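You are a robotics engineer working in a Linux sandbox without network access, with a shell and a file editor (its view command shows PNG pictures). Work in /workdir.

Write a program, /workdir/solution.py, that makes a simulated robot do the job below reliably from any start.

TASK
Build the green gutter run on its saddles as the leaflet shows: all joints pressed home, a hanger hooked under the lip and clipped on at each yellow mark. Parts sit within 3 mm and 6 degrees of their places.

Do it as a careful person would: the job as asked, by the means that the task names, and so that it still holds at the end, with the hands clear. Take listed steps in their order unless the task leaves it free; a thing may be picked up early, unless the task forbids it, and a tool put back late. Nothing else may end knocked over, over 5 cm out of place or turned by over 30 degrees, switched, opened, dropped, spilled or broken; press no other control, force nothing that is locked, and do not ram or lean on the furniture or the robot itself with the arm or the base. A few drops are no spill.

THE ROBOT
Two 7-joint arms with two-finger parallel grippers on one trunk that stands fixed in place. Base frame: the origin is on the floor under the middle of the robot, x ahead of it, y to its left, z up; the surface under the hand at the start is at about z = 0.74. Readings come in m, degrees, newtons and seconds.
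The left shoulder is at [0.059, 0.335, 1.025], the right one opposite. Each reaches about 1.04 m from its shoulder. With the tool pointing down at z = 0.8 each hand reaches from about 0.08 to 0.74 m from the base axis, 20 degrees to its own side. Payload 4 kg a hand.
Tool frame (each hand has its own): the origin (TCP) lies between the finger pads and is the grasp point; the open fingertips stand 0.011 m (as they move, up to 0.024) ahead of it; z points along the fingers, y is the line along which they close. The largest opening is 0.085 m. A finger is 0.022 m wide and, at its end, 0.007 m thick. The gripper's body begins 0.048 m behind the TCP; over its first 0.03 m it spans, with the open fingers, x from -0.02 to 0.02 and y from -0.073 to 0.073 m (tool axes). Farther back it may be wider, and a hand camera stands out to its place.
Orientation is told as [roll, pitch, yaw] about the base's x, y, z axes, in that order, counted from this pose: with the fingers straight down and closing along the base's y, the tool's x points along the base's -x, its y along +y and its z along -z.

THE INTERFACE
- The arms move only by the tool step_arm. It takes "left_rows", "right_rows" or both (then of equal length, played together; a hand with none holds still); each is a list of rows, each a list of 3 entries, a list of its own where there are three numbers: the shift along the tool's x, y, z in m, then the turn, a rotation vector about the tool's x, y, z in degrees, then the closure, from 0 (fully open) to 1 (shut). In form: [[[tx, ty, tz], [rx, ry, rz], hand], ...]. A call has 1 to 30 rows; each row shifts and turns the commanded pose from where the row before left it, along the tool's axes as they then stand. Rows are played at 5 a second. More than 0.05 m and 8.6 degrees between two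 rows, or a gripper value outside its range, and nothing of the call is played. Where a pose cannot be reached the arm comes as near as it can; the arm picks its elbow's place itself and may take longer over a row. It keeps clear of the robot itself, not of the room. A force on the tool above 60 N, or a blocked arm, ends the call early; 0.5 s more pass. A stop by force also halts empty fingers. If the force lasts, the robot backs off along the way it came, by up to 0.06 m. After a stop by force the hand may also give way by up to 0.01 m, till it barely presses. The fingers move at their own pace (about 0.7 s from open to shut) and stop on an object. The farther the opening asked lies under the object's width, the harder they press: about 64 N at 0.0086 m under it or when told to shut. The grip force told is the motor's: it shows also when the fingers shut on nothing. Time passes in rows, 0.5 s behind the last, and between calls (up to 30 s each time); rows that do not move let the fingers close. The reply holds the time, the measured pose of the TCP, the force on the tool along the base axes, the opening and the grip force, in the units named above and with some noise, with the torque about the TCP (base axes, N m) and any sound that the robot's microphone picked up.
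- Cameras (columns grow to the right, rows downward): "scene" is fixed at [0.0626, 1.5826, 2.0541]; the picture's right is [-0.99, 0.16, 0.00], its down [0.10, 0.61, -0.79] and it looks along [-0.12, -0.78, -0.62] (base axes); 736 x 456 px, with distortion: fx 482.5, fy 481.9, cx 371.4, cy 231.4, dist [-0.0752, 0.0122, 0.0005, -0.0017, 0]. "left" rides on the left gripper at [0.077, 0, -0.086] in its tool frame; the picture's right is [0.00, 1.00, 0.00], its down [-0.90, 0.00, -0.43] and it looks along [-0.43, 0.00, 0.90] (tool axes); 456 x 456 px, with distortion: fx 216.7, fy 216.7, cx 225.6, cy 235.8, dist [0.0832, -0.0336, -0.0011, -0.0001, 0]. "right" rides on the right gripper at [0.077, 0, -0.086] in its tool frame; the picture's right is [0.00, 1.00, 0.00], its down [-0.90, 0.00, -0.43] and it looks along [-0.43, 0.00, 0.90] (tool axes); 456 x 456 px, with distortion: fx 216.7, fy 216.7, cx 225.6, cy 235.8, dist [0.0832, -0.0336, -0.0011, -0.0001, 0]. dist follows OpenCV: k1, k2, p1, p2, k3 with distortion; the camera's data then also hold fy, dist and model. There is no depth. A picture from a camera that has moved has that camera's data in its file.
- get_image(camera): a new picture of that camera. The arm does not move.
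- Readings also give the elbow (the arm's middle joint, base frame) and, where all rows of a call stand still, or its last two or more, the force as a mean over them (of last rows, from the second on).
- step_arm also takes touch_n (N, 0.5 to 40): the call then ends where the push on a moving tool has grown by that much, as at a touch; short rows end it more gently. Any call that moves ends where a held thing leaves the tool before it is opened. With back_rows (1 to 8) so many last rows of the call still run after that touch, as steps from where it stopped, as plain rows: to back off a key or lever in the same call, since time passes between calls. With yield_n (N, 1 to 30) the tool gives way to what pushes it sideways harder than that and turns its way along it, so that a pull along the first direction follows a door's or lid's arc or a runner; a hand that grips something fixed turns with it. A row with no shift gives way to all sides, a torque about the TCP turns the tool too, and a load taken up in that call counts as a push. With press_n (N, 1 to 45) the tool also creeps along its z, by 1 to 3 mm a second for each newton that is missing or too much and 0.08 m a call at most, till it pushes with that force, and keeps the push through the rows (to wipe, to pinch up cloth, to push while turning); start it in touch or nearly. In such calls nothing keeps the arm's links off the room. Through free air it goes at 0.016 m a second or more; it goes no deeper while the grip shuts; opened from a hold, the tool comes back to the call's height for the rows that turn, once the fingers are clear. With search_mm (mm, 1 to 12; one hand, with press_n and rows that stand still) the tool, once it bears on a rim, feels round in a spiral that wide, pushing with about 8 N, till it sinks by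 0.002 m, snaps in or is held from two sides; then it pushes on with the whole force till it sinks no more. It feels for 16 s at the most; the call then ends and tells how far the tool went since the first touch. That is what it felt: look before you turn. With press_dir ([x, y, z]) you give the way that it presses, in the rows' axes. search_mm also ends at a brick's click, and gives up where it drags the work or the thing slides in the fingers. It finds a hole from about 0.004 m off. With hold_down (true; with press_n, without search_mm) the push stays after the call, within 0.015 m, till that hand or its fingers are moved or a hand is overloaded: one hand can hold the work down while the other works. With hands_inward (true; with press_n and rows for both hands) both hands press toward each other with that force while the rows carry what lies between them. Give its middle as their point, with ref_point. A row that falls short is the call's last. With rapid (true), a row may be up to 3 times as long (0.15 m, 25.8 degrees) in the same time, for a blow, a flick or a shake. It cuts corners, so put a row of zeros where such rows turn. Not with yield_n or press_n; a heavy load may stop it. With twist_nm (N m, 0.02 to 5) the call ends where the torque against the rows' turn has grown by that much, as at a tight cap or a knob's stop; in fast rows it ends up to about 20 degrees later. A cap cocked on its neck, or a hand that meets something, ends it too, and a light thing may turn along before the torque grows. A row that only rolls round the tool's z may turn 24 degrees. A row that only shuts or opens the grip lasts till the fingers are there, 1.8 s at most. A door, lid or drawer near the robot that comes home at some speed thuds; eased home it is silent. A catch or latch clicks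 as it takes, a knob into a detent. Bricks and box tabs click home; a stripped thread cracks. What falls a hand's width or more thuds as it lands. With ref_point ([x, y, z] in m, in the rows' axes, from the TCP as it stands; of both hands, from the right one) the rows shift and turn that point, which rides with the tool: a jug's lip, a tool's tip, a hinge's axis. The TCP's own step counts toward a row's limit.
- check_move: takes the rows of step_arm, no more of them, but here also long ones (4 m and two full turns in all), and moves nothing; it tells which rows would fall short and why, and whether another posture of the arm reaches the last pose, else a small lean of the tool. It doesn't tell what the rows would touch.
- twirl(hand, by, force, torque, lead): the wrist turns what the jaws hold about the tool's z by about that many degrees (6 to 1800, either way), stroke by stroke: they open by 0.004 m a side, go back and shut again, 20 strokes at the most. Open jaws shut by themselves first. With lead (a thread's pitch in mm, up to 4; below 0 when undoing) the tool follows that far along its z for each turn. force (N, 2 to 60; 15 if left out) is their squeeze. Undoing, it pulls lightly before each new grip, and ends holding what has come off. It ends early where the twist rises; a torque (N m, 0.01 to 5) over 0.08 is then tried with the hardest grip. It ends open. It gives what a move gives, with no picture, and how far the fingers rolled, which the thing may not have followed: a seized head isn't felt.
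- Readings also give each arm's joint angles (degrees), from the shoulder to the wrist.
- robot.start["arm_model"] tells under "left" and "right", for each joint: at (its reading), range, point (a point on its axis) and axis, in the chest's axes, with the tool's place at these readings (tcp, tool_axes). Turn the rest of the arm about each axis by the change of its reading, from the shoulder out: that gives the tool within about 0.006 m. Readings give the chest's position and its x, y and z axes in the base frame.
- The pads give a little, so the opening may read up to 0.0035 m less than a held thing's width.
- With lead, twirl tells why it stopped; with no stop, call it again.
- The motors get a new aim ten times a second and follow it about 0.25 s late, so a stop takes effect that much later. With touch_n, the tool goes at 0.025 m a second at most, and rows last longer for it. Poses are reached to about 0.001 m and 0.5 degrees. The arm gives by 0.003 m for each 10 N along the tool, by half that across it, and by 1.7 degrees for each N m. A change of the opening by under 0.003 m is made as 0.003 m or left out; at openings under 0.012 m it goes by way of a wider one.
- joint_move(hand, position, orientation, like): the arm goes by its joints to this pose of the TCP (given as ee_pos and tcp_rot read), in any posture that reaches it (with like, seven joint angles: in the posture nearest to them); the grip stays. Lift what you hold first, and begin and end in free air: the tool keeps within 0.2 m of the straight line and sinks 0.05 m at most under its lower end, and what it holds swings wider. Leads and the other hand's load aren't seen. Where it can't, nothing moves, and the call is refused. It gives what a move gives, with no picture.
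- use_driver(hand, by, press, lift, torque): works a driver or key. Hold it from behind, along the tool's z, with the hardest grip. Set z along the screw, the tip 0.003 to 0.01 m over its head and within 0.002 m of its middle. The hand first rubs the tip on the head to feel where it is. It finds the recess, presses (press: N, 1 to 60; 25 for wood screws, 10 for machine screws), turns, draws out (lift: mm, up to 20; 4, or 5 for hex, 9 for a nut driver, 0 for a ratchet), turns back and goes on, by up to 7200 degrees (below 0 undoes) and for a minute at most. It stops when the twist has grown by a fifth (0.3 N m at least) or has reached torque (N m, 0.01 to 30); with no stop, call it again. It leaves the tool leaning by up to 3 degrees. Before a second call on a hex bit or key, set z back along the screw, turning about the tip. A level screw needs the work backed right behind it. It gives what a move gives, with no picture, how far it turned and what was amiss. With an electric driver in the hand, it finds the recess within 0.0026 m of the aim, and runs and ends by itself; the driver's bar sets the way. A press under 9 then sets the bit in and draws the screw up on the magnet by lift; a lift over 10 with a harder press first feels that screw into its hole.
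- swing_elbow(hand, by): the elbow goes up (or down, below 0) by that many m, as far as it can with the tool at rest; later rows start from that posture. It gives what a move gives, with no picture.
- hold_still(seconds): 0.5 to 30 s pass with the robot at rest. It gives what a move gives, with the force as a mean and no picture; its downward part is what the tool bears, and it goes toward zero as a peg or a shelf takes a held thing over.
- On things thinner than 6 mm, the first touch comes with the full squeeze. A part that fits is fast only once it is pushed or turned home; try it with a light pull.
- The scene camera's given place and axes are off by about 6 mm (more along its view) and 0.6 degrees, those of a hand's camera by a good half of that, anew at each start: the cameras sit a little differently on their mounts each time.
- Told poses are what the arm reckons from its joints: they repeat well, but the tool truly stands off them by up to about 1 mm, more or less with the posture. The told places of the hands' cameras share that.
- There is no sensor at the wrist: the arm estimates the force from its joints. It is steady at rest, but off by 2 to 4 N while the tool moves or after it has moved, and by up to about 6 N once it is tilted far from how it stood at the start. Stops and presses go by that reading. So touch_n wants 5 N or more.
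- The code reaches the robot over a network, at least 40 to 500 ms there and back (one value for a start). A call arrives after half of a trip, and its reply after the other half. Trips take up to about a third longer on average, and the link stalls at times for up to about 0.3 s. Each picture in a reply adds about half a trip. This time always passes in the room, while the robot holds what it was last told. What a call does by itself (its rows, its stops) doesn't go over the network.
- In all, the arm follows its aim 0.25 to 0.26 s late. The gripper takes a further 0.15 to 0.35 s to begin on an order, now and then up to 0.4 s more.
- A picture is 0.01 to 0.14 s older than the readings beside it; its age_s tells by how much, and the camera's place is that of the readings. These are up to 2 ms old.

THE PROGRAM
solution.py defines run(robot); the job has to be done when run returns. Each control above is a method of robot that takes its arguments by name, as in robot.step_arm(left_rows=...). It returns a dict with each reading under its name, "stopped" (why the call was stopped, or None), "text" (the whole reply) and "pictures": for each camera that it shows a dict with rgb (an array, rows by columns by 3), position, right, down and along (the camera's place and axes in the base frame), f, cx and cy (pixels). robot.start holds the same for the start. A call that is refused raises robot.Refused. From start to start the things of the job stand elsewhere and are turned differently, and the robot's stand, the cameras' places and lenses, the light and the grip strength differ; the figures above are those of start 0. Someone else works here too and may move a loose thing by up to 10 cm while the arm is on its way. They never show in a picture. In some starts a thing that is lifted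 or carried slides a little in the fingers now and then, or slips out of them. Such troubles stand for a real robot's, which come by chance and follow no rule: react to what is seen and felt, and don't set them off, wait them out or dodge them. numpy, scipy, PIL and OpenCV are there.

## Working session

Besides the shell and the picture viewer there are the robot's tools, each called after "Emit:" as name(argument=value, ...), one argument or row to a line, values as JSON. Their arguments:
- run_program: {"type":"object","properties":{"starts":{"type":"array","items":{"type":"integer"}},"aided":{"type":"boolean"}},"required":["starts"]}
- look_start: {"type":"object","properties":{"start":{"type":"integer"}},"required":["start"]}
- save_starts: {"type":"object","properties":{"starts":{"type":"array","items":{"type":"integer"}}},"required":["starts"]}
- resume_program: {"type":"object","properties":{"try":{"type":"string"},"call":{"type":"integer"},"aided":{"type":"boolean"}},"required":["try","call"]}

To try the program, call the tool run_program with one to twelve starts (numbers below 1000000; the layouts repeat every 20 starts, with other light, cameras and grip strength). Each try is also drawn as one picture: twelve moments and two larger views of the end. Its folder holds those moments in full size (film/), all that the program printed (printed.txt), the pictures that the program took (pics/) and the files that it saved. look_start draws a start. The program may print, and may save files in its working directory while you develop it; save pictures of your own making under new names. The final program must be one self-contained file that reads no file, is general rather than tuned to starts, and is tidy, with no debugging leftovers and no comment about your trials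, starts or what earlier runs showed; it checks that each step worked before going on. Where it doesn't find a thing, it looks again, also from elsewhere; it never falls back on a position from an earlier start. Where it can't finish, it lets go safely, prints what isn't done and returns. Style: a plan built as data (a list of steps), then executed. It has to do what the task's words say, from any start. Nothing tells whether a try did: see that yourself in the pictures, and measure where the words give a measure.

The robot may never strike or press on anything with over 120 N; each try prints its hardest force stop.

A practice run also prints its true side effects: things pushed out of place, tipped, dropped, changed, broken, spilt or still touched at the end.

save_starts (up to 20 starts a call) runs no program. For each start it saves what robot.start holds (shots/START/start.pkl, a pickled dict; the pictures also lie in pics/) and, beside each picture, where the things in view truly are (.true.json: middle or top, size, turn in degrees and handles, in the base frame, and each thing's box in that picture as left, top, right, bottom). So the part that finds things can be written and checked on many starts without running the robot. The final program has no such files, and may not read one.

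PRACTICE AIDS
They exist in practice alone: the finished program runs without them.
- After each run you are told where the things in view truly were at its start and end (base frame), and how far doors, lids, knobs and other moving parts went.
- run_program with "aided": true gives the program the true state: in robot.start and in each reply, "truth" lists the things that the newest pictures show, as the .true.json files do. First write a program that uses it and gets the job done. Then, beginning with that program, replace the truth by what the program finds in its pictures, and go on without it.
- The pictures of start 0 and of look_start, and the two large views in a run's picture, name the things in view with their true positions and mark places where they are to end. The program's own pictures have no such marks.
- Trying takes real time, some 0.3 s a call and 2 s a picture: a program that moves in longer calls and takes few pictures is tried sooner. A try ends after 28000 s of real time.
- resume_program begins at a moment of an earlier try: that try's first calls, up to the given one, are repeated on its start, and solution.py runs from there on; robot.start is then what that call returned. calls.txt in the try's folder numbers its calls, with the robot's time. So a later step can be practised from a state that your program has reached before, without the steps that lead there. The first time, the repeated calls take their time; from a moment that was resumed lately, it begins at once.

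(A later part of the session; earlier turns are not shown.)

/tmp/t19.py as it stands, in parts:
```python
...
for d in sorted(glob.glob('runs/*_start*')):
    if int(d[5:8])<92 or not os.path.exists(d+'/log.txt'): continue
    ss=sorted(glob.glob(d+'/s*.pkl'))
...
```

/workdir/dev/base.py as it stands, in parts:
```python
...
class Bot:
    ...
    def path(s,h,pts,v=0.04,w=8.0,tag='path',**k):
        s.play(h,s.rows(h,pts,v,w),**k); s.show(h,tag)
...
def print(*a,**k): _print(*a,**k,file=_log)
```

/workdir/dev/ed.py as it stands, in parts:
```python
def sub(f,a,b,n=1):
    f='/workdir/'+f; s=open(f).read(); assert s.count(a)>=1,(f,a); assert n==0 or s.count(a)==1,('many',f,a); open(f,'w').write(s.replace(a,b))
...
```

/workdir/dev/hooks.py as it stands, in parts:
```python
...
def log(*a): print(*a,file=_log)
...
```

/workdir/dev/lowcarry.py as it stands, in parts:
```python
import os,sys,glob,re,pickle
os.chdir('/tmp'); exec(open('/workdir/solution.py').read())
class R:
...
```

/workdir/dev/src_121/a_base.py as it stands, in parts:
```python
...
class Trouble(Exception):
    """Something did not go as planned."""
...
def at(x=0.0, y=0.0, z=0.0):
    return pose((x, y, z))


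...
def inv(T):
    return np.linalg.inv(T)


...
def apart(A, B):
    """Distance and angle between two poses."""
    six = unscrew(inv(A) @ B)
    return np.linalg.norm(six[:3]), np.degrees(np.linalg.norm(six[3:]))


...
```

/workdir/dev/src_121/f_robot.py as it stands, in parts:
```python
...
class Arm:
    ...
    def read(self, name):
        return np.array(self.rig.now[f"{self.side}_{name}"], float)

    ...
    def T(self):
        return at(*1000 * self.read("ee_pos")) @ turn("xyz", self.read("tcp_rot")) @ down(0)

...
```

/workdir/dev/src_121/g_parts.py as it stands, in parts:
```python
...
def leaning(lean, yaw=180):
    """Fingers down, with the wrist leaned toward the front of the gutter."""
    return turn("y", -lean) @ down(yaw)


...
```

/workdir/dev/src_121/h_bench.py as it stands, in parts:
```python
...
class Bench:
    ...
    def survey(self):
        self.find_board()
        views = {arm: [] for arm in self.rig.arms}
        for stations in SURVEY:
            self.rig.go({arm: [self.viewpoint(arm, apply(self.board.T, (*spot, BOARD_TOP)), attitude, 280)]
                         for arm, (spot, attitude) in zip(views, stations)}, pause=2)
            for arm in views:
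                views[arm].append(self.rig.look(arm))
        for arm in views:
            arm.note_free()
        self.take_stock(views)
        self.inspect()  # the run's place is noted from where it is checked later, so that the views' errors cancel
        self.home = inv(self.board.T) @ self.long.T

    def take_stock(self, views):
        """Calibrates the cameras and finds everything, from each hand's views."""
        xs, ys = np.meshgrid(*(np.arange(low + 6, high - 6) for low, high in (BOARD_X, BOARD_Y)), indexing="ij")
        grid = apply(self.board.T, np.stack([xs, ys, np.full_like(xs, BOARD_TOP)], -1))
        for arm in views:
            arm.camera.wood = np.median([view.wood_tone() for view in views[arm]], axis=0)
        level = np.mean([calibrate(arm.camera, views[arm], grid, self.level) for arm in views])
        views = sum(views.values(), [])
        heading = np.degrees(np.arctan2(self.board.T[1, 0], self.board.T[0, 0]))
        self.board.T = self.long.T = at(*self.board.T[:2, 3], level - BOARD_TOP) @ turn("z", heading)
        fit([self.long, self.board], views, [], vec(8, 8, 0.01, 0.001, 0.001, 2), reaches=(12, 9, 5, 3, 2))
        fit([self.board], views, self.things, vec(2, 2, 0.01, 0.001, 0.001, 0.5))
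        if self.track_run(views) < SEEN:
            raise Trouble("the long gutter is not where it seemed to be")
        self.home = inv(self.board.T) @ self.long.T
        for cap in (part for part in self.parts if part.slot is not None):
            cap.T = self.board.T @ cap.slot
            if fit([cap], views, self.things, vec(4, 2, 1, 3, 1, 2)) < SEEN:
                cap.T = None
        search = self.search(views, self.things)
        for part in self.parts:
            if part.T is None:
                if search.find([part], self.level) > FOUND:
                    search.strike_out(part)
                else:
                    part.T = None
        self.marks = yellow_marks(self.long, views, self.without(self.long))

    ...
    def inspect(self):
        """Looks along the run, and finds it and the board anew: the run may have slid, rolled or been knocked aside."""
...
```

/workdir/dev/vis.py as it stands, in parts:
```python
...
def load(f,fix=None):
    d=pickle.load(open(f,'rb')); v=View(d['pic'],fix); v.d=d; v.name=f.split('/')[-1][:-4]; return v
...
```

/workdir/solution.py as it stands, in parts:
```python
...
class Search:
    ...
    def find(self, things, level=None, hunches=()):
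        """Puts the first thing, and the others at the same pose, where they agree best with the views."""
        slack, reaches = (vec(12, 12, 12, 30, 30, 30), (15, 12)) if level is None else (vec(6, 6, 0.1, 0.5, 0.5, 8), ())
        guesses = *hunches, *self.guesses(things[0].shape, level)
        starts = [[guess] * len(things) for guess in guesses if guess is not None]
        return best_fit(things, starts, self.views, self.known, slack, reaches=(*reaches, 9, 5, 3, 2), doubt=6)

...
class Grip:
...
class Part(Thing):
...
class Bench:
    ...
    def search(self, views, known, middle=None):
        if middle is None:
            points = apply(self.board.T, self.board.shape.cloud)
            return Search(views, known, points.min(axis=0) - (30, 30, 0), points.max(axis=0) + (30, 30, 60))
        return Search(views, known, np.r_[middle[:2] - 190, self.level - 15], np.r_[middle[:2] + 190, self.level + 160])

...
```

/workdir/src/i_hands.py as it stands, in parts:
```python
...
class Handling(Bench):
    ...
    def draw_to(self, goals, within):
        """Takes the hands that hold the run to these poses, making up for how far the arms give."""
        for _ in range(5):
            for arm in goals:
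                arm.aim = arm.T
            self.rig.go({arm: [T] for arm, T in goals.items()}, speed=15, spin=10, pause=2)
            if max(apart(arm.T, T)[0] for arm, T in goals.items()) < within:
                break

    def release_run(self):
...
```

```bash
cd /workdir; sed -i 's/n\\d+ board/n\\d+\\s+board/; s/int(d\[5:8\])<92/int(d[5:8])<80/' /tmp/t19.py; python3 /tmp/t19.py; python3 - <<'E'
import numpy as np
np.set_printoptions(suppress=True,precision=1,linewidth=170)
R=np.load('/tmp/R.npy'); print(np.c_[R[:,:2],R[:,2:5],R[:,5:8]-R[:,2:5],R[:,8:11]][-24:])
E
```

```text
56 home mean [-0.25 -0.36 -0.  ] sd [0.31 0.5  0.11] max [0.78 1.54 0.41]
53
true long x, short x, y: mean [ 2.19  1.53 -0.19] sd [0.6  0.84 2.08] min [ 0.7  0.7 -4. ] max [2.7 2.7 6. ]
plain    [-0.77 -0.63 -0.35] [0.51 0.41 0.84] [1.   1.25 2.38]
by home  [-0.51 -0.36 -0.01] [0.54 0.69 0.61] [1.26 3.4  1.43]
no yaw   [-0.51 -0.38 -0.01] [0.54 0.49 0.61] [1.26 1.58 1.43]
[122.   529.     2.7    2.7   -3.     2.53   2.98  -3.51  -0.92  -2.77   0.13]
[[104.  510.    1.7   1.7   1.   -1.7  -0.3  -0.3  -0.5  -0.1  -1.1]
 [104.  600.    1.7   0.7   1.   -0.4  -1.6  -0.8  -0.5  -0.9  -0. ]
 [104.  603.    1.7   0.7   0.   -0.3  -0.6  -0.4  -0.3   0.   -0.4]
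 [104.  609.    2.7   0.7   0.   -1.   -0.3   0.1  -0.2  -0.6  -0.2]
 [104.  617.    2.7   0.7  -1.   -1.4  -0.7  -0.4  -0.6  -0.3   0.1]
 [107.  632.    1.7   0.7  -3.   -0.   -0.8   0.2  -0.    0.   -0.3]
 [107.  643.    2.7   0.7   1.   -1.5  -0.3  -0.4  -0.4  -0.3   0.2]
 [107.  644.    2.7   2.7   1.   -0.5  -0.5  -0.6  -0.3   0.1  -0.4]
 [107.  649.    1.7   1.7   0.   -0.5  -0.5  -0.9   0.1  -0.2  -0.4]
 [107.  650.    1.7   0.7   6.   -1.2  -1.   -1.   -0.6  -0.7  -0.4]
 [107.  657.    1.7   0.7   1.    0.2  -0.6   0.8   0.1   0.6   0.5]
 [113.  661.    2.7   2.7  -3.   -1.2  -0.8  -1.3  -0.5  -0.4  -1. ]
 [113.  662.    2.7   1.7  -1.   -0.8  -0.2  -0.9  -0.2  -0.1  -0.3]
 [113.  665.    2.7   1.7   0.   -1.2  -0.7  -0.8  -0.3  -0.6   0.2]
 [113.  667.    1.7   2.7   0.   -0.9  -1.4   0.3  -0.4  -0.2  -0.3]
 [113.  668.    2.7   1.7  -1.   -1.   -0.5   0.5  -0.2  -0.    0.2]
 [113.  674.    1.7   0.7   3.   -0.8  -1.1   1.2  -0.8  -1.    0.1]
 [118.  682.    2.7   2.7  -3.   -0.5  -1.   -1.2  -0.   -0.1  -0.7]
 [118.  687.    0.7   1.7   3.    0.1  -0.5  -1.7  -0.3  -0.3  -1.1]
 [118.  690.    1.7   0.7   0.   -0.2  -1.   -0.   -0.5  -0.9  -0.3]
 [118.  691.    1.7   0.7   0.   -0.6  -0.5  -2.1  -0.2   0.7  -1.4]
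 [118.  693.    1.7   0.7  -3.    0.1  -0.7  -0.3  -0.    0.2  -0. ]
 [118.  699.    1.7   1.7  -1.   -0.6  -0.6  -0.1  -0.2  -0.4  -0.1]
 [122.  529.    2.7   2.7  -3.   -0.2   0.3  -0.5  -0.9  -2.8   0.1]]
```

```bash
cd /workdir; python3 - <<'E'
exec(open('/workdir/dev/ed.py').read())
sub('src/h_bench.py','''        self.inspect()  # the run's place is noted from where it is checked later, so that the views' errors cancel
        self.home = inv(self.board.T) @ self.long.T
''','''        self.inspect()  # the run's place is noted from where it is checked later, so that the views' errors cancel
        self.note_home()

    def note_home(self):
        """The run belongs where the long gutter lies at first, and square in the saddles."""
        self.home = at(*(inv(self.board.T) @ self.long.T)[:3, 3])
''')
sub('src/h_bench.py','''            raise Trouble("the long gutter is not where it seemed to be")
        self.home = inv(self.board.T) @ self.long.T
''','''            raise Trouble("the long gutter is not where it seemed to be")
        self.note_home()
''')
sub('src/i_hands.py','''        """Takes the hands that hold the run to these poses, making up for how far the arms give."""
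''','''        """Takes the hands that hold the run to these poses, making up for how far the arms give.

        It stops short where the run bears on a saddle's cheek, since more of a pull would drag the board."""
''')
sub('src/i_hands.py','''            if max(apart(arm.T, T)[0] for arm, T in goals.items()) < within:
                break
''','''            across = abs(sum(arm.force for arm in goals) @ self.long.T[:3, 0])
            if across > 8 or max(apart(arm.T, T)[0] for arm, T in goals.items()) < within:
                break
''')
E
grep -n "strainer" src/g_parts.py | cut -c1-200; sed -n '/^def kit/,/^def /p' src/g_parts.py; sed -n '/    def go(self, ways/,/    def look/p' src/f_robot.py | head -70
```

```text
93:    strainer = Part("strainer", strainer_shape(), at(*HOLE, -15.5),
101:    return [joiner, short, *hangers, outlet, strainer, *caps]
def kit():
    """The parts that are to be put on the long gutter."""
    upright, on_back, on_ends = np.eye(4), turn("z", 90) @ turn("y", 90), (turn("x", 90), turn("x", -90))
    joiner = Part("joiner", joiner_shape(), at(y=-161), [Grip(at(-65.3, -13.5, 94.5) @ down(270), 18)],
                  pinches(((66, 0, 70), "x", 2), *(((66, y, 45), "x", 2) for y in (-14, 14, -20, 20)),
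                          *(((22, y, -3), "z", 2) for y in (-14, 14)),
                          ((60, 0, 45), "y", 59), ((22, 0, 3), "y", 59), ((-40, 0, 40), "y", 59)),
                  [(upright, 25), (on_back, 25), *((end, 15) for end in on_ends)])
    short = Part("short gutter", gutter_shape(SHORT), at(y=-257), wall_grips((0, -30, 30)),
                 pinches(*(((62.5, y, 70), "x", 2) for y in (0, -60, 60)),
                         *(((62.5, y, 45), "x", 2) for y in (-78, 78)), *(((22, y, 0), "z", 2) for y in (-78, 78))),
                 [(upright, 30), (on_back, 30), *((end, 5) for end in on_ends)])
    hangers = [Part("hanger", hanger_shape(), None,
                    [Grip(at(x, 0, 29) @ leaning(lean), opening, width=22)
                     for opening in (40, 32) for x in (5, 12, -2) for lean in (15, 10, 20, 25, 30, 5)],
                    pinches(((15, 0, 18), "y", 22), ((-35, 0, 10), "y", 22), ((50, 0, 15), "y", 22),
                            *(((60, y, 20), "x", 5) for y in (-5, 5)), *(((-60, y, 15), "x", 5) for y in (-5, 5)),
                            *(((-25, y, 2), "z", 2) for y in (-4, 4))),
                    [(upright, 20), *((side, 30) for side in on_ends)]) for _ in range(3)]
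    outlet = Part("outlet", outlet_shape(), at(*HOLE, -27.5),
                  [Grip(at(z=41) @ leaning(lean), 72, 50, 57) for lean in (10, 0, 20)],
                  pinches(((0, 0, 30), "y", 57), ((0, 0, 12), "y", 46), ((0, 12, 16.5), "z", 33)),
                  [(upright, 30), (on_back, 30)])
    strainer = Part("strainer", strainer_shape(), at(*HOLE, -15.5),
                    [Grip(at(z=z) @ leaning(lean), 72, 53, 55) for z in (48, 60) for lean in (10, 0, 20)],
                    pinches(((0, 0, 40), "y", 55), ((0, 0, 38), "z", 75)), [(upright, 10), (on_back, 50)])
    caps = [Part(name, cap_shape(-out), at(y=seat), [Grip(at(17, -out, 70) @ leaning(0), 20)],
                 pinches(*(((66, -9 * out, z), "x", 2) for z in (45, 70)),
                         ((15, -out, 70), "y", 2), ((-66, -7 * out, 75), "z", 26)),
                 [(upright, 0), (turn("x", -90 * out), 75)], at(2, slot, -31.8))
            for name, out, seat, slot in (("left cap", 1, 162.2, 274), ("right cap", -1, -354, -473))]
    return [joiner, short, *hangers, outlet, strainer, *caps]


def spun_like(T, other):
    def go(self, ways, speed=200.0, spin=40.0, pause=1, may_stop=False, **how):
        """Takes one arm or both along their ways; returns why that was stopped, if it may be."""
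        tracks = {arm: arm.track(way, speed, spin, pause) for arm, way in ways.items()}
        length, pops = max(map(len, tracks.values())), self.pops
        for arm, way in ways.items():
            arm.trail += [arm.T, *way[:-1]]
        for first in range(0, length, 30):
            batch = range(first, min(first + 30, length))
            rows = {f"{arm.side}_rows": [arm.row_to(track[min(k, len(track) - 1)]) for k in batch]
                    for arm, track in tracks.items()}
            stopped = self.call("step_arm", **rows, **how)
            if self.pops > pops:
                raise Trouble("a joint has come apart")
            if stopped:
                for arm in tracks:
                    arm.aim = arm.T
                for arm in tracks:
                    if arm.load and "left the tool" in stopped and f"{arm.side} hand" in stopped:
                        raise arm.lose()
                if may_stop:
                    return stopped
                if "left the tool" not in stopped:
                    raise Trouble(f"a move was stopped: {stopped}")
                return self.go({arm: way[-1:] for arm, way in ways.items()}, speed, spin, pause, **how)
        return None

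    def look(self, arm):
```

```bash
cd /workdir; python3 - <<'E'
import glob,re,os,collections,numpy as np
# forces across the run in centring moves, and where slips came
X=[];slips=collections.Counter();n=0;per=[]
for d in sorted(glob.glob('runs/*_start*')):
    if int(d[5:8])<92: continue
    p=open(d+'/printed.txt').read() if os.path.exists(d+'/printed.txt') else ''
    if os.path.exists(d+'/log.txt'):
        L=open(d+'/log.txt').read().split('\n')
        if not L[0].startswith('=== find the board'): continue
        k=next((i for i,l in enumerate(L) if l.startswith('=== set the run in its')),None)
        if k and '529' not in d:
            for l in L[k:]:
                m=re.findall(r'F\[([^\]]*)\] w([\d.]+)',l)
                if len(m)==2 and all(float(w)<5 for _,w in m):
                    f=np.array([a.split() for a,_ in m],float); X.append([f[:,0].sum(),np.abs(f[:,0]).max()])
    elif int(d[5:8])<100: pass
    n+=1; s=re.findall(r'the ([a-z ]+) has slipped',p); slips.update(s); per.append(len(s))
X=np.abs(np.array(X)); print(len(X),np.percentile(X,[50,90,97,100],axis=0).T); print(n,slips,np.bincount(per))
E
for r in 118_start682 118_start687 118_start693; do grep -n -B7 -m1 "slipped" runs/$r/log.txt | grep -v " look " | sed 's/  */ /g' | cut -c1-200; done
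```

```text
82 [[ 3.    7.9   9.   12.  ]
 [ 3.    7.    9.57 10.  ]]
70 Counter({'strainer': 26, 'hanger': 5, 'joiner': 3, 'short gutter': 1}) [42 21  7]
399-#281 [515] L[-195.8 288.5 52.8][ 0.3 -9.9 182.2] F[ 0 -1 1] w72.4 d0.9 
400-#282 [516] L[-195.4 287.2 51.9][ 0.7 -10.1 181.6] F[0 0 1] w72.4 d0.7 
401-#283 [518] L[-187.6 288.3 10.8][ 0.7 -10.1 181.6] F[0 1 1] w72.4 d0.6 
402-#284 [520] L[-187.8 288.2 10.9][ 0.7 -10.1 181.6] F[0 0 1] w54.7 d0.4 
404-#286 [524] L[-155.9 185.2 19.7][ 0.9 -9.8 181.2] F[0 1 1] w64.1 d173.9 stopped in row 6 (left hand): the held thing left the tool; the commanded pose is now the 
405-#287 [525] L[-155.9 185.9 19.3][ 0.9 -9.8 181.3] F[0 1 1] w72.4 d0.8 
406:!!! put_strainer Trouble the strainer has slipped out of the hand
524-#381 [686] L[-181.6 294.7 52.5][ 0.7 -10. 185.4] F[ 0 -1 1] w71.9 d1.0 
525-#382 [687] L[-181.2 295.7 52.7][ 1.2 -10.1 185.3] F[ 0 -2 1] w71.9 d0.4 
526-#383 [690] L[-175. 296.4 11.5][ 1.3 -10. 185.4] F[ 0 -1 0] w71.9 d1.0 
527-#384 [691] L[-173.7 296.5 12.2][ 1.3 -10.1 185.4] F[ 0 -1 4] w54.9 d1.3 
529-#386 [694] L[-138.4 159.7 20.1][ 1.1 -10.1 182.9] F[-1 -1 2] w59.5 d138.9 stopped in row 8 (left hand): the held thing left the tool; the commanded pose is now the 
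530-#387 [696] L[-138.3 159.8 20.1][ 0.9 -10.1 182.8] F[ 0 -2 0] w71.9 d0.1 
531:!!! put_strainer Trouble the strainer has slipped out of the hand
62-#38 [118] L[ 8.2 187.5 119.5][ 0.2 0.1 90.3] F[ 2 0 -1] w85.2 d0.6 
64- fit 0.88 n150 long gutter [ 1.2 0.3 43.8] [ 0. -0. 0.1] moved[-0.3 0.8 0. ] err[ 1.2 0.3 -1.2] y-90.0 t0
65-#40 [121] L[ 8.3 188.1 24.3][ 0.2 -0. 89.8] F[ 1 -1 0] w85.2 d0.5 
66-#41 [123] L[ 8.1 187.8 -5.7][ 0.2 -0. 89.8] F[ 0 0 -1] w85.2 d0.8 
67-#42 [125] R[-197.4 -260.5 112.6][ -0.3 -0. 270.7] F[ 0 1 -1] w0.0 d142.8 stopped in row 5 (right hand): the held thing left the tool; the commanded pose is now the 
68-#43 [126] R[-197. -260.4 112.7][ -0.3 -0. 270.7] F[-1 1 0] w18.0 d0.4 
69:!!! put_joiner Trouble the joiner has slipped out of the hand
```

```bash
cd /workdir; python3 - <<'E'
import glob,re,os,collections
G=collections.OrderedDict()
for d in sorted(glob.glob('runs/*_start*')):
    f=d+'/solution.py'
    if not os.path.exists(f): continue
    s=open(f).read(); i=s.find('Part("strainer"')
    if i<0:
        m=[l.strip() for l in s.split('\n') if 'strainer' in l.lower() and ('Grip(' in l or 'jaws' in l or 'grip' in l)]
        key='old: '+(m[0][:120] if m else '?')
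    else:
        m=re.search(r'Grip\(.*?\), *([\d., ]+(?:width=[\d.]+)?)\)',s[i:i+400]); key=m.group(1) if m else s[i:i+200]
    p=open(d+'/printed.txt').read() if os.path.exists(d+'/printed.txt') else ''
    g=G.setdefault(key,[d[5:8],d[5:8],0,0]); g[1]=d[5:8]; g[2]+=1; g[3]+=len(re.findall('strainer has slipped',p))
for k,v in G.items(): print(v,k)
E
ls dev/*.md dev/notes* *.md 2>/dev/null; grep -n "def jaws" -A22 src/f_robot.py
```

```text
['003', '102', 66, 0] old: ?
['044', '044', 1, 0] old: L.to(L.p,free=False); L.jaws(70); L.to(P(24,15,190),speed=80); show(L); tr(rig,'left','strainer','outlet','long',name='o
['046', '048', 4, 0] 74, 53, 54
['049', '122', 174, 33] 72, 53, 55
174:    def jaws(self, width):
175-        closure = float(np.clip(1 - width / OPEN, 0, 1))
176-        if closure != self.closure:
177-            self.closure = closure
178-            self.go(self.aim, pause=0)
179-
180-
181-class Rig:
182-    """Both arms, their cameras and the microphone."""
183-
184-    def __init__(self, robot):
185-        self.robot, self.now = robot, robot.start
186-        self.snaps = self.pops = 0  # how often a joint has been heard to go home, and to come apart
187-        self.arms = self.left, self.right = Arm(self, "left"), Arm(self, "right")
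188-        self.first_views = [View(robot.start["pictures"][arm.side], arm.camera, [arm.hand]) for arm in self.arms]
189-
190-    def ask(self, control, **arguments):
191-        """The robot's reply to a call. What it has heard meanwhile is counted."""
192-        reply = getattr(self.robot, control)(**arguments)
193-        heard = "".join(line for line in reply["text"].splitlines() if line.startswith("heard:"))
194-        self.snaps, self.pops = self.snaps + heard.count("snap"), self.pops + heard.count("pop")
195-        return reply
196-
```

```bash
cd /workdir; grep -n -i "strainer" runs/044*/solution.py | tail -8 | cut -c1-260; cat runs/044*/printed.txt | cut -c1-200 | head -30
```

```text
169:    L.to(P(-174,297,200)); L.go((P(24,15,200),None),rest=1); L.to(P(24,15,75),speed=80,rest=1); tr(rig,'left','strainer','outlet','long',name='o1'); L.tare()
171:        L.to(P(24,15,z),speed=20,free=False,rest=1); show(L,z); tr(rig,'left','strainer')
173:    L.to(L.p,free=False); L.jaws(70); L.to(P(24,15,190),speed=80); show(L); tr(rig,'left','strainer','outlet','long',name='o4')
```

```bash
cd /workdir; sed -n '/^def pinches/,/^def /p' src/g_parts.py; python3 - <<'E'
exec(open('/workdir/dev/ed.py').read())
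sub('src/g_parts.py','leaning(lean), 72, 53, 55) for z in (48, 60)','leaning(lean), 72, 48, 54) for z in (48, 60)')
E
./build.sh
```

```text
def pinches(*spots):
    """Grips from all round each spot, given as its place, the axis along which the fingers close, and its width."""
    across = {"x": turn("z", 90), "y": np.eye(4), "z": turn("x", 90)}
    return [Grip(at(*place) @ across[axis] @ turn("y", angle) @ turn("z", side) @ at(z=-ahead),
                 min(width + 15, OPEN), width - 4 if width > 30 else 0, width)
            for ahead in (2, 10, 17, 23, 28) for place, axis, width in spots
            for angle in range(0, 360, 15) for side in (0, 180)]


@dataclass(eq=False)
class Part(Thing):
    name: str
    shape: Shape
    seat: np.ndarray  # its place in the long gutter's frame
    grips: list  # those with which it is put on the run, the best first
    pinches: list  # those with which it can be turned over or moved aside
    rests: list  # how it may be laid down, the best first, each with the tilt from which it falls into that
    slot: np.ndarray = None  # a cap's place in the board's frame: it stands only there
    T: np.ndarray = None  # unknown until it is found
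    last_seen: np.ndarray = None  # its pose before it was lost

    def lose(self):
        self.last_seen, self.T = self.T, None

    def twins(self, step):
        """The poses that are the same as the one it has: a round part's spins, in these steps."""
        return [self.T @ turn("z", spin) for spin in range(0, 360, step if self.shape.is_round else 360)]


def kit():
```

Emit:
run_program(
  starts=[529,524,525,526,527],
  aided=true,
)

```text
start 529: the program ran to its end; ended at 1006 s after 600 calls; force stops 0; side effects: none; picture: runs/123_start529/film.png
truly, at the start (base frame, m): long green gutter middle [0.621, 0.2, 0.833], turned -90.0 degrees; hidden hanger middle [0.457, 0.19, 0.773], turned -90.0 degrees; hidden hanger middle [0.457, 0.115, 0.773], turned -90.0 degrees; hidden hanger middle [0.457, 0.04, 0.773], turned -90.0 degrees; wire leaf strainer middle [0.623, 0.521, 0.789], turned -8.0 degrees; green slip joiner middle [0.457, -0.056, 0.799], turned 0.0 degrees; short green gutter middle [0.457, -0.23, 0.797], turned 0.0 degrees; green left-hand end cap middle [0.622, 0.467, 0.8], turned -180.0 degrees; green right-hand end cap middle [0.622, -0.265, 0.8], turned 0.0 degrees; drop outlet middle [0.511, 0.254, 0.768], turned 170.0 degrees; gutter kit board middle [0.55, 0.1, 0.768], turned -90.0 degrees
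truly, at the end (base frame, m): long green gutter middle [0.62, 0.2, 0.833], turned -90.0 degrees; hidden hanger middle [0.623, 0.315, 0.871], turned -90.0 degrees; hidden hanger middle [0.623, 0.124, 0.871], turned -90.0 degrees; hidden hanger middle [0.623, -0.065, 0.87], turned -90.0 degrees; wire leaf strainer middle [0.643, 0.22, 0.81], turned 81.0 degrees; green slip joiner middle [0.62, 0.039, 0.831], turned 0.0 degrees; short green gutter middle [0.62, -0.057, 0.833], turned 0.0 degrees; green left-hand end cap middle [0.62, 0.355, 0.831], turned 180.0 degrees; green right-hand end cap middle [0.62, -0.148, 0.831], turned 0.0 degrees; drop outlet middle [0.642, 0.22, 0.777], turned 172.0 degrees; clip middle [0.687, 0.315, 0.872], turned to -3.9 degrees (shut -6.0, open 25.0); clip middle [0.687, -0.065, 0.871], turned to -1.5 degrees (shut -6.0, open 25.0); clip middle [0.687, 0.124, 0.872], turned to -3.9 degrees (shut -6.0, open 25.0); gutter kit board middle [0.55, 0.099, 0.768], turned -90.0 degrees; gutter leaflet middle [0.89, 0.303, 0.873], turned -81.0 degrees; orange crew t-shirt middle [0.883, -0.203, 0.784], its own corners (two of the hem, then the upper outer ends) [[0.977, -0.195, 0.743], [0.873, -0.222, 0.742], [0.964, -0.074, 0.752], [0.952, -0.262, 0.741]], the middle of its top edge [0.773, -0.171, 0.744], 12% lying open
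truly, parts that move: clip turns from -6 (shut) to 25 (open) degrees: -6 at the start, -6 to -6 on the way, -6 at the end; clip turns from -6 (shut) to 25 (open) degrees: -6 at the start, -6 to -6 on the way, -6 at the end; clip turns from -6 (shut) to 25 (open) degrees: -6 at the start, -6 to -6 on the way, -6 at the end; clip turns from -6 (shut) to 25 (open) degrees: -6 at the start, -6 to 1.6 on the way, -1.5 at the end; clip turns from -6 (shut) to 25 (open) degrees: -6 at the start, -6 to -6 on the way, -6 at the end; clip turns from -6 (shut) to 25 (open) degrees: -6 at the start, -6 to -6 on the way, -6 at the end; clip turns from -6 (shut) to 25 (open) degrees: -6 at the start, -6 to -6 on the way, -6 at the end; clip turns from -6 (shut) to 25 (open) degrees: -6 at the start, -6 to -6 on the way, -6 at the end
press the joiner onto the long gutter: a joint has come apart
press the joiner onto the long gutter: a joint has come apart
the gutter run is built

start 524: the program ran to its end; ended at 764 s after 418 calls; force stops 0; side effects: none; picture: runs/123_start524/film.png
truly, at the start (base frame, m): long green gutter middle [0.62, 0.1, 0.833], turned -90.0 degrees; hidden hanger middle [0.457, 0.09, 0.773], turned -90.0 degrees; hidden hanger middle [0.457, 0.015, 0.773], turned -90.0 degrees; hidden hanger middle [0.457, -0.06, 0.773], turned -90.0 degrees; wire leaf strainer middle [0.628, 0.438, 0.789], turned 115.0 degrees; green slip joiner middle [0.457, -0.156, 0.799], turned 0.0 degrees; short green gutter middle [0.457, -0.33, 0.797], turned 0.0 degrees; green left-hand end cap middle [0.622, 0.368, 0.8], turned -180.0 degrees; green right-hand end cap middle [0.622, -0.365, 0.8], turned 0.0 degrees; drop outlet middle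 [0.481, 0.173, 0.768], turned 11.0 degrees; gutter kit board middle [0.55, 0.0, 0.768], turned -90.0 degrees
truly, at the end (base frame, m): long green gutter middle [0.62, 0.101, 0.833], turned -90.0 degrees; hidden hanger middle [0.623, 0.215, 0.871], turned -90.0 degrees; hidden hanger middle [0.623, 0.026, 0.871], turned -90.0 degrees; hidden hanger middle [0.623, -0.164, 0.87], turned -90.0 degrees; wire leaf strainer middle [0.642, 0.121, 0.81], turned 177.0 degrees; green slip joiner middle [0.62, -0.061, 0.831], turned 0.0 degrees; short green gutter middle [0.62, -0.157, 0.833], turned 0.0 degrees; green left-hand end cap middle [0.62, 0.256, 0.831], turned -180.0 degrees; green right-hand end cap middle [0.62, -0.247, 0.831], turned 0.0 degrees; drop outlet middle [0.642, 0.121, 0.777], turned 15.0 degrees; clip middle [0.687, 0.215, 0.872], turned to -3.9 degrees (shut -6.0, open 25.0); clip middle [0.687, -0.164, 0.871], turned to -1.5 degrees (shut -6.0, open 25.0); clip middle [0.687, 0.026, 0.872], turned to -3.9 degrees (shut -6.0, open 25.0); gutter kit board middle [0.55, 0.0, 0.768], turned -90.0 degrees; orange crew t-shirt middle [0.883, -0.302, 0.784], its own corners (two of the hem, then the upper outer ends) [[0.977, -0.294, 0.743], [0.873, -0.321, 0.742], [0.964, -0.173, 0.752], [0.952, -0.362, 0.741]], the middle of its top edge [0.773, -0.27, 0.744], 12% lying open; gutter leaflet middle [0.949, 0.145, 0.873], turned -107.0 degrees
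truly, parts that move: clip turns from -6 (shut) to 25 (open) degrees: -6 at the start, -6 to -6 on the way, -6 at the end; clip turns from -6 (shut) to 25 (open) degrees: -6 at the start, -6 to -6 on the way, -6 at the end; clip turns from -6 (shut) to 25 (open) degrees: -6 at the start, -6 to -6 on the way, -6 at the end; clip turns from -6 (shut) to 25 (open) degrees: -6 at the start, -6 to -1.4 on the way, -1.5 at the end; clip turns from -6 (shut) to 25 (open) degrees: -6 at the start, -6 to -6 on the way, -6 at the end; clip turns from -6 (shut) to 25 (open) degrees: -6 at the start, -6 to -6 on the way, -6 at the end; clip turns from -6 (shut) to 25 (open) degrees: -6 at the start, -6 to -6 on the way, -6 at the end; clip turns from -6 (shut) to 25 (open) degrees: -6 at the start, -6 to -6 on the way, -6 at the end
the gutter run is built

start 525: the program ran to its end; ended at 1303 s after 751 calls; force stops 1, the hardest at 60 N; side effects: none; picture: runs/123_start525/film.png
truly, at the start (base frame, m): long green gutter middle [0.62, 0.15, 0.833], turned -90.0 degrees; hidden hanger middle [0.475, 0.124, 0.773], turned -95.0 degrees; hidden hanger middle [0.457, 0.065, 0.773], turned -90.0 degrees; hidden hanger middle [0.457, -0.01, 0.773], turned -90.0 degrees; wire leaf strainer middle [0.48, 0.457, 0.789], turned 102.0 degrees; green slip joiner middle [0.457, -0.106, 0.799], turned 0.0 degrees; short green gutter middle [0.457, -0.28, 0.797], turned 0.0 degrees; green left-hand end cap middle [0.622, 0.418, 0.8], turned -180.0 degrees; green right-hand end cap middle [0.622, -0.315, 0.8], turned 0.0 degrees; drop outlet middle [0.461, 0.305, 0.768], turned -46.0 degrees; gutter kit board middle [0.55, 0.05, 0.768], turned -90.0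 degrees
truly, at the end (base frame, m): long green gutter middle [0.621, 0.148, 0.833], turned -90.0 degrees; hidden hanger middle [0.624, 0.074, 0.871], turned -90.0 degrees; hidden hanger middle [0.624, 0.263, 0.871], turned -90.0 degrees; hidden hanger middle [0.623, -0.115, 0.87], turned -90.0 degrees; wire leaf strainer middle [0.642, 0.168, 0.81], turned 101.0 degrees; green slip joiner middle [0.621, -0.013, 0.831], turned 0.0 degrees; short green gutter middle [0.62, -0.109, 0.833], turned 0.0 degrees; green left-hand end cap middle [0.621, 0.303, 0.831], turned 180.0 degrees; green right-hand end cap middle [0.62, -0.2, 0.831], turned 0.0 degrees; drop outlet middle [0.642, 0.168, 0.777], turned -45.0 degrees; clip middle [0.687, 0.263, 0.872], turned to -3.9 degrees (shut -6.0, open 25.0); clip middle [0.687, -0.115, 0.871], turned to -1.6 degrees (shut -6.0, open 25.0); clip middle [0.687, 0.074, 0.872], turned to -3.9 degrees (shut -6.0, open 25.0); gutter kit board middle [0.55, 0.05, 0.768], turned -90.0 degrees; orange crew t-shirt middle [0.883, -0.252, 0.784], its own corners (two of the hem, then the upper outer ends) [[0.977, -0.244, 0.743], [0.873, -0.271, 0.742], [0.964, -0.123, 0.752], [0.952, -0.312, 0.741]], the middle of its top edge [0.773, -0.22, 0.744], 12% lying open; gutter leaflet middle [0.978, 0.191, 0.873], turned -97.0 degrees
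truly, parts that move: clip turns from -6 (shut) to 25 (open) degrees: -6 at the start, -6 to -6 on the way, -6 at the end; clip turns from -6 (shut) to 25 (open) degrees: -6 at the start, -6 to -6 on the way, -6 at the end; clip turns from -6 (shut) to 25 (open) degrees: -6 at the start, -6 to -6 on the way, -6 at the end; clip turns from -6 (shut) to 25 (open) degrees: -6 at the start, -6 to 2.4 on the way, -1.6 at the end; clip turns from -6 (shut) to 25 (open) degrees: -6 at the start, -6 to -6 on the way, -6 at the end; clip turns from -6 (shut) to 25 (open) degrees: -1.2 at the start, -1.2 to -1.2 on the way, -1.2 at the end; clip turns from -6 (shut) to 25 (open) degrees: -1.6 at the start, -1.6 to -1.6 on the way, -1.6 at the end; clip turns from -6 (shut) to 25 (open) degrees: -1.7 at the start, -1.7 to -1.7 on the way, -1.7 at the end
hook and clip on hanger 1: a move was stopped: stopped in row 6 (right hand): the force on the tool passed its limit at 60 N (the readings are from after the stop); the commanded pose is now the measured one
set the run in its place on the saddles: a joint has come apart
set the run in its place on the saddles: a joint has come apart
the gutter run is built

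start 526: the program ran to its end; ended at 693 s after 414 calls; force stops 0; side effects: none; picture: runs/123_start526/film.png
truly, at the start (base frame, m): long green gutter middle [0.57, 0.1, 0.833], turned -90.0 degrees; hidden hanger middle [0.423, 0.09, 0.773], turned -131.0 degrees; hidden hanger middle [0.407, 0.015, 0.773], turned -90.0 degrees; hidden hanger middle [0.407, -0.06, 0.773], turned -90.0 degrees; wire leaf strainer middle [0.334, 0.194, 0.789], turned 83.0 degrees; green slip joiner middle [0.407, -0.156, 0.799], turned 0.0 degrees; short green gutter middle [0.407, -0.33, 0.797], turned 0.0 degrees; green left-hand end cap middle [0.572, 0.368, 0.8], turned -180.0 degrees; green right-hand end cap middle [0.572, -0.365, 0.8], turned 0.0 degrees; drop outlet middle [0.466, 0.181, 0.768], turned 90.0 degrees; clip middle [0.471, 0.048, 0.774], turned to -6.0 degrees (shut -6.0, open 25.0); gutter kit board middle [0.5, 0.0, 0.768], turned -90.0 degrees
truly, at the end (base frame, m): long green gutter middle [0.57, 0.1, 0.833], turned -90.0 degrees; hidden hanger middle [0.573, 0.215, 0.871], turned -90.0 degrees; hidden hanger middle [0.573, 0.025, 0.871], turned -90.0 degrees; hidden hanger middle [0.573, -0.164, 0.87], turned -90.0 degrees; wire leaf strainer middle [0.592, 0.119, 0.81], turned 77.0 degrees; green slip joiner middle [0.57, -0.061, 0.831], turned 0.0 degrees; short green gutter middle [0.57, -0.157, 0.833], turned 0.0 degrees; green left-hand end cap middle [0.57, 0.255, 0.831], turned -180.0 degrees; green right-hand end cap middle [0.57, -0.248, 0.831], turned 0.0 degrees; drop outlet middle [0.592, 0.12, 0.777], turned 95.0 degrees; clip middle [0.637, 0.215, 0.872], turned to -3.9 degrees (shut -6.0, open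 25.0); clip middle [0.637, -0.164, 0.87], turned to -1.5 degrees (shut -6.0, open 25.0); clip middle [0.637, 0.025, 0.872], turned to -3.9 degrees (shut -6.0, open 25.0); gutter kit board middle [0.5, 0.0, 0.768], turned -90.0 degrees; gutter leaflet middle [0.834, 0.169, 0.873], turned -80.0 degrees; orange crew t-shirt middle [0.833, -0.302, 0.784], its own corners (two of the hem, then the upper outer ends) [[0.927, -0.294, 0.743], [0.823, -0.321, 0.742], [0.914, -0.173, 0.752], [0.902, -0.362, 0.741]], the middle of its top edge [0.723, -0.27, 0.744], 12% lying open
truly, parts that move: clip turns from -6 (shut) to 25 (open) degrees: -6 at the start, -6 to -1.4 on the way, -1.5 at the end; clip turns from -6 (shut) to 25 (open) degrees: -6 at the start, -6 to -6 on the way, -6 at the end; clip turns from -6 (shut) to 25 (open) degrees: -6 at the start, -6 to -6 on the way, -6 at the end; clip turns from -6 (shut) to 25 (open) degrees: -6 at the start, -6 to -6 on the way, -6 at the end; clip turns from -6 (shut) to 25 (open) degrees: -6 at the start, -6 to -6 on the way, -6 at the end; clip turns from -6 (shut) to 25 (open) degrees: -6 at the start, -6 to -6 on the way, -6 at the end; clip turns from -6 (shut) to 25 (open) degrees: -6 at the start, -6 to -6 on the way, -6 at the end; clip turns from -6 (shut) to 25 (open) degrees: -6 at the start, -6 to -6 on the way, -6 at the end
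the gutter run is built

start 527: the program ran to its end; ended at 962 s after 552 calls; force stops 0; side effects: none; picture: runs/123_start527/film.png
truly, at the start (base frame, m): long green gutter middle [0.52, 0.25, 0.833], turned -90.0 degrees; hidden hanger middle [0.357, 0.24, 0.773], turned -90.0 degrees; hidden hanger middle [0.357, 0.165, 0.773], turned -90.0 degrees; hidden hanger middle [0.357, 0.09, 0.773], turned -90.0 degrees; wire leaf strainer middle [0.346, 0.547, 0.789], turned 92.0 degrees; green slip joiner middle [0.357, -0.006, 0.799], turned 0.0 degrees; short green gutter middle [0.357, -0.18, 0.797], turned 0.0 degrees; green left-hand end cap middle [0.522, 0.518, 0.8], turned -180.0 degrees; green right-hand end cap middle [0.522, -0.215, 0.8], turned 0.0 degrees; drop outlet middle [0.354, 0.314, 0.768], turned 157.0 degrees; gutter kit board middle [0.45, 0.15, 0.768], turned -90.0 degrees
truly, at the end (base frame, m): long green gutter middle [0.52, 0.25, 0.833], turned -90.0 degrees; hidden hanger middle [0.523, 0.365, 0.871], turned -90.0 degrees; hidden hanger middle [0.523, 0.174, 0.871], turned -90.0 degrees; hidden hanger middle [0.523, -0.014, 0.87], turned -90.0 degrees; wire leaf strainer middle [0.541, 0.27, 0.81], turned 81.0 degrees; green slip joiner middle [0.52, 0.088, 0.831], turned 0.0 degrees; short green gutter middle [0.52, -0.008, 0.833], turned 0.0 degrees; green left-hand end cap middle [0.52, 0.405, 0.831], turned -180.0 degrees; green right-hand end cap middle [0.52, -0.098, 0.831], turned 0.0 degrees; drop outlet middle [0.542, 0.27, 0.777], turned 105.0 degrees; clip middle [0.586, 0.365, 0.872], turned to -3.9 degrees (shut -6.0, open 25.0); clip middle [0.587, -0.014, 0.87], turned to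 -1.5 degrees (shut -6.0, open 25.0); clip middle [0.587, 0.174, 0.872], turned to -3.9 degrees (shut -6.0, open 25.0); gutter kit board middle [0.45, 0.15, 0.768], turned -90.0 degrees; orange crew t-shirt middle [0.783, -0.152, 0.784], its own corners (two of the hem, then the upper outer ends) [[0.877, -0.144, 0.743], [0.773, -0.171, 0.742], [0.864, -0.023, 0.752], [0.852, -0.212, 0.741]], the middle of its top edge [0.673, -0.12, 0.744], 12% lying open; gutter leaflet middle [0.871, 0.326, 0.873], turned -101.0 degrees
truly, parts that move: clip turns from -6 (shut) to 25 (open) degrees: -6 at the start, -6 to -6 on the way, -6 at the end; clip turns from -6 (shut) to 25 (open) degrees: -6 at the start, -6 to -6 on the way, -6 at the end; clip turns from -6 (shut) to 25 (open) degrees: -6 at the start, -6 to -6 on the way, -6 at the end; clip turns from -6 (shut) to 25 (open) degrees: -6 at the start, -6 to 2 on the way, -1.5 at the end; clip turns from -6 (shut) to 25 (open) degrees: -6 at the start, -6 to -6 on the way, -6 at the end; clip turns from -6 (shut) to 25 (open) degrees: -6 at the start, -6 to -6 on the way, -6 at the end; clip turns from -6 (shut) to 25 (open) degrees: -6 at the start, -6 to -6 on the way, -6 at the end; clip turns from -6 (shut) to 25 (open) degrees: -6 at the start, -6 to -6 on the way, -6 at the end
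press the short gutter into the joiner: the short gutter has slipped out of the hand
press the short gutter into the joiner: the short gutter has slipped out of the hand
the gutter run is built
```

```bash
cd /workdir; R=123_start525; grep -n "^===\|!!!\|ALIGN\|pop" runs/$R/log.txt | sed 's/  */ /g' | cut -c1-150; n=$(grep -n -m1 "passed its limit" runs/$R/log.txt | cut -d: -f1); sed -n "$((n-22)),$((n+3))p" runs/$R/log.txt | grep -v " look " | sed 's/  */ /g;s/\[ /[/g' | cut -c1-170
```

```text
1:=== find the board and the parts (state 0)
50:=== press the joiner onto the long gutter (state 29)
91:=== press the short gutter into the joiner (state 62)
140:=== find the yellow marks (state 102)
146:=== hook and clip on hanger 1 (state 104)
189:!!! put_hanger Trouble a move was stopped: stopped in row 6 (right hand): the force on the tool passed its limit at 60 N (the readings are from af
205:=== hook and clip on hanger 1 (state 145)
269:ALIGN [2.3 1.7]
270:=== hook and clip on hanger 2 (state 190)
331:ALIGN [0.1 1.6]
332:=== hook and clip on hanger 3 (state 234)
389:ALIGN [-2.8 -1.3]
424:ALIGN [-0.5 1.1]
425:=== press the outlet into its hole (state 301)
481:=== set the strainer into the outlet (state 341)
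520:=== press on the left cap (state 367)
558:=== press on the right cap (state 397)
595:=== see that each hanger sits at its mark (state 426)
621:ALIGN [1.9 1.8]
632:ALIGN [-0.1 1.6]
641:ALIGN [-1.9 0.8]
642:=== set the run in its place on the saddles (state 448)
672:#466 [758] R[ 63.2 -309.2 68.8][ 0.3 -0.1 270. ] F[2 0 1] w2.6 d0.8 heard: pop
673:!!! hold Trouble a joint has come apart
674:!!! centre_run Trouble a joint has come apart
710:=== press on the right cap (state 485)
849:=== set the run in its place on the saddles (state 585)
879:#603 [1039] R[ 64.8 -299.5 69.6][ -0.2 -0.1 270.1] F[ 0 -1 0] w2.6 d0.5 heard: pop
880:!!! hold Trouble a joint has come apart
881:!!! centre_run Trouble a joint has come apart
948:=== press on the right cap (state 648)
1041:=== set the run in its place on the saddles (state 716)
 fit 0.37 n39 long gutter [2.3 0.7 43.8] [0. 0. 0.1] moved[0.1 -0.4 0. ] err[-0.7 -0.3 -1.2] y-90.0 t0
#118 [231] R[9.9 -264.4 115.3][0.3 -45.3 180. ] F[2 -1 -1] w22.1 d1.3 
#119 [232] R[9.4 -263.3 114.2][-0.1 -45.3 180.2] F[2 -1 -1] w22.1 d0.4 
#120 [234] R[-6.5 -263. 115.2][0. -45.4 180.2] F[0 1 1] w22.1 d0.7 
 follow 0.80 [0.3 -0.1 -0. ] hanger [-5.6 -263. 105.1] [-0.2 -30.2 0.2] err[-0.6 1. -1.9] y-90.0 t31
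 fit 0.26 n48 long gutter [2.2 0.2 43.8] [0. 0. 0.1] moved[-0. -0.5 0. ] err[0.2 -0.8 -1.2] y-90.0 t1
#122 [237] R[-1.4 -263.2 105. ][0.2 -30. 180.2] F[-1 2 2] w22.1 d0.5 
 follow 0.86 [0.1 0.6 0. ] hanger [-2.6 -263.2 94.9] [0.1 -14.8 0.2] err[-0.6 0.8 -1.1] y-90.0 t16
 fit 0.55 n66 long gutter [1.3 0.7 43.8] [0. 0. -0.1] moved[-1. -0. 0.] err[-0.7 -0.3 -1.2] y-90.0 t1
#124 [238] R[-3.6 -263.7 104.3][0.1 -30.2 180.2] F[0 2 0] w22.1 d1.1 
#125 [240] R[0.5 -263.6 97.9][-0.1 -23. 180.2] F[-1 2 1] w22.1 d0.6 
#126 [241] R[6. -263.6 96.6][-0. -19.5 180. ] F[-4 2 6] w22.1 d3.1 
#127 [242] R[9.6 -263.3 97. ][-0.1 -16.4 180.1] F[-6 2 12] w22.1 d7.9 
#128 [244] R[8.4 -263.4 95.3][-0.1 -16.3 180.1] F[-10 0 17] w22.1 d11.2 
#129 [245] R[7.6 -263.4 95.1][0.2 -16.4 180.2] F[-3 4 2] w22.1 d0.8 
#130 [246] R[8.3 -264.3 94.2][0.1 -16.3 180.2] F[-3 2 1] w39.7 d1.4 
#131 [247] R[-5.5 -264.5 143.3][0.2 -16.4 180.2] F[-3 3 1] w39.7 d1.1 
#132 [249] R[-5.6 -264.3 143.2][-0.3 -16.4 180.3] F[-2 3 1] w0.0 d0.2 
#133 [250] R[57.7 -263.6 133.1][-0.5 -14.9 179.8] F[-2 2 2] w0.0 d1.2 
#134 [251] R[57.9 -263.5 134.3][0. -14.9 179.8] F[-2 2 2] w0.0 d0.3 
#135 [253] R[58.3 -263.1 115. ][0. -15.1 179.8] F[0 0 0] w0.0 d4.8 stopped in row 6 (right hand): the force on the tool passed its limit at 60 N (the reading 
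!!! put_hanger Trouble a move was stopped: stopped in row 6 (right hand): the force on the tool passed its limit at 60 N (the readings are from after the stop); the comma
--- recover [] real 408
#136 [254] R[58.3 -263.1 115.2][0. -15.1 179.8] F[0 0 0] w17.9 d0.2 
```

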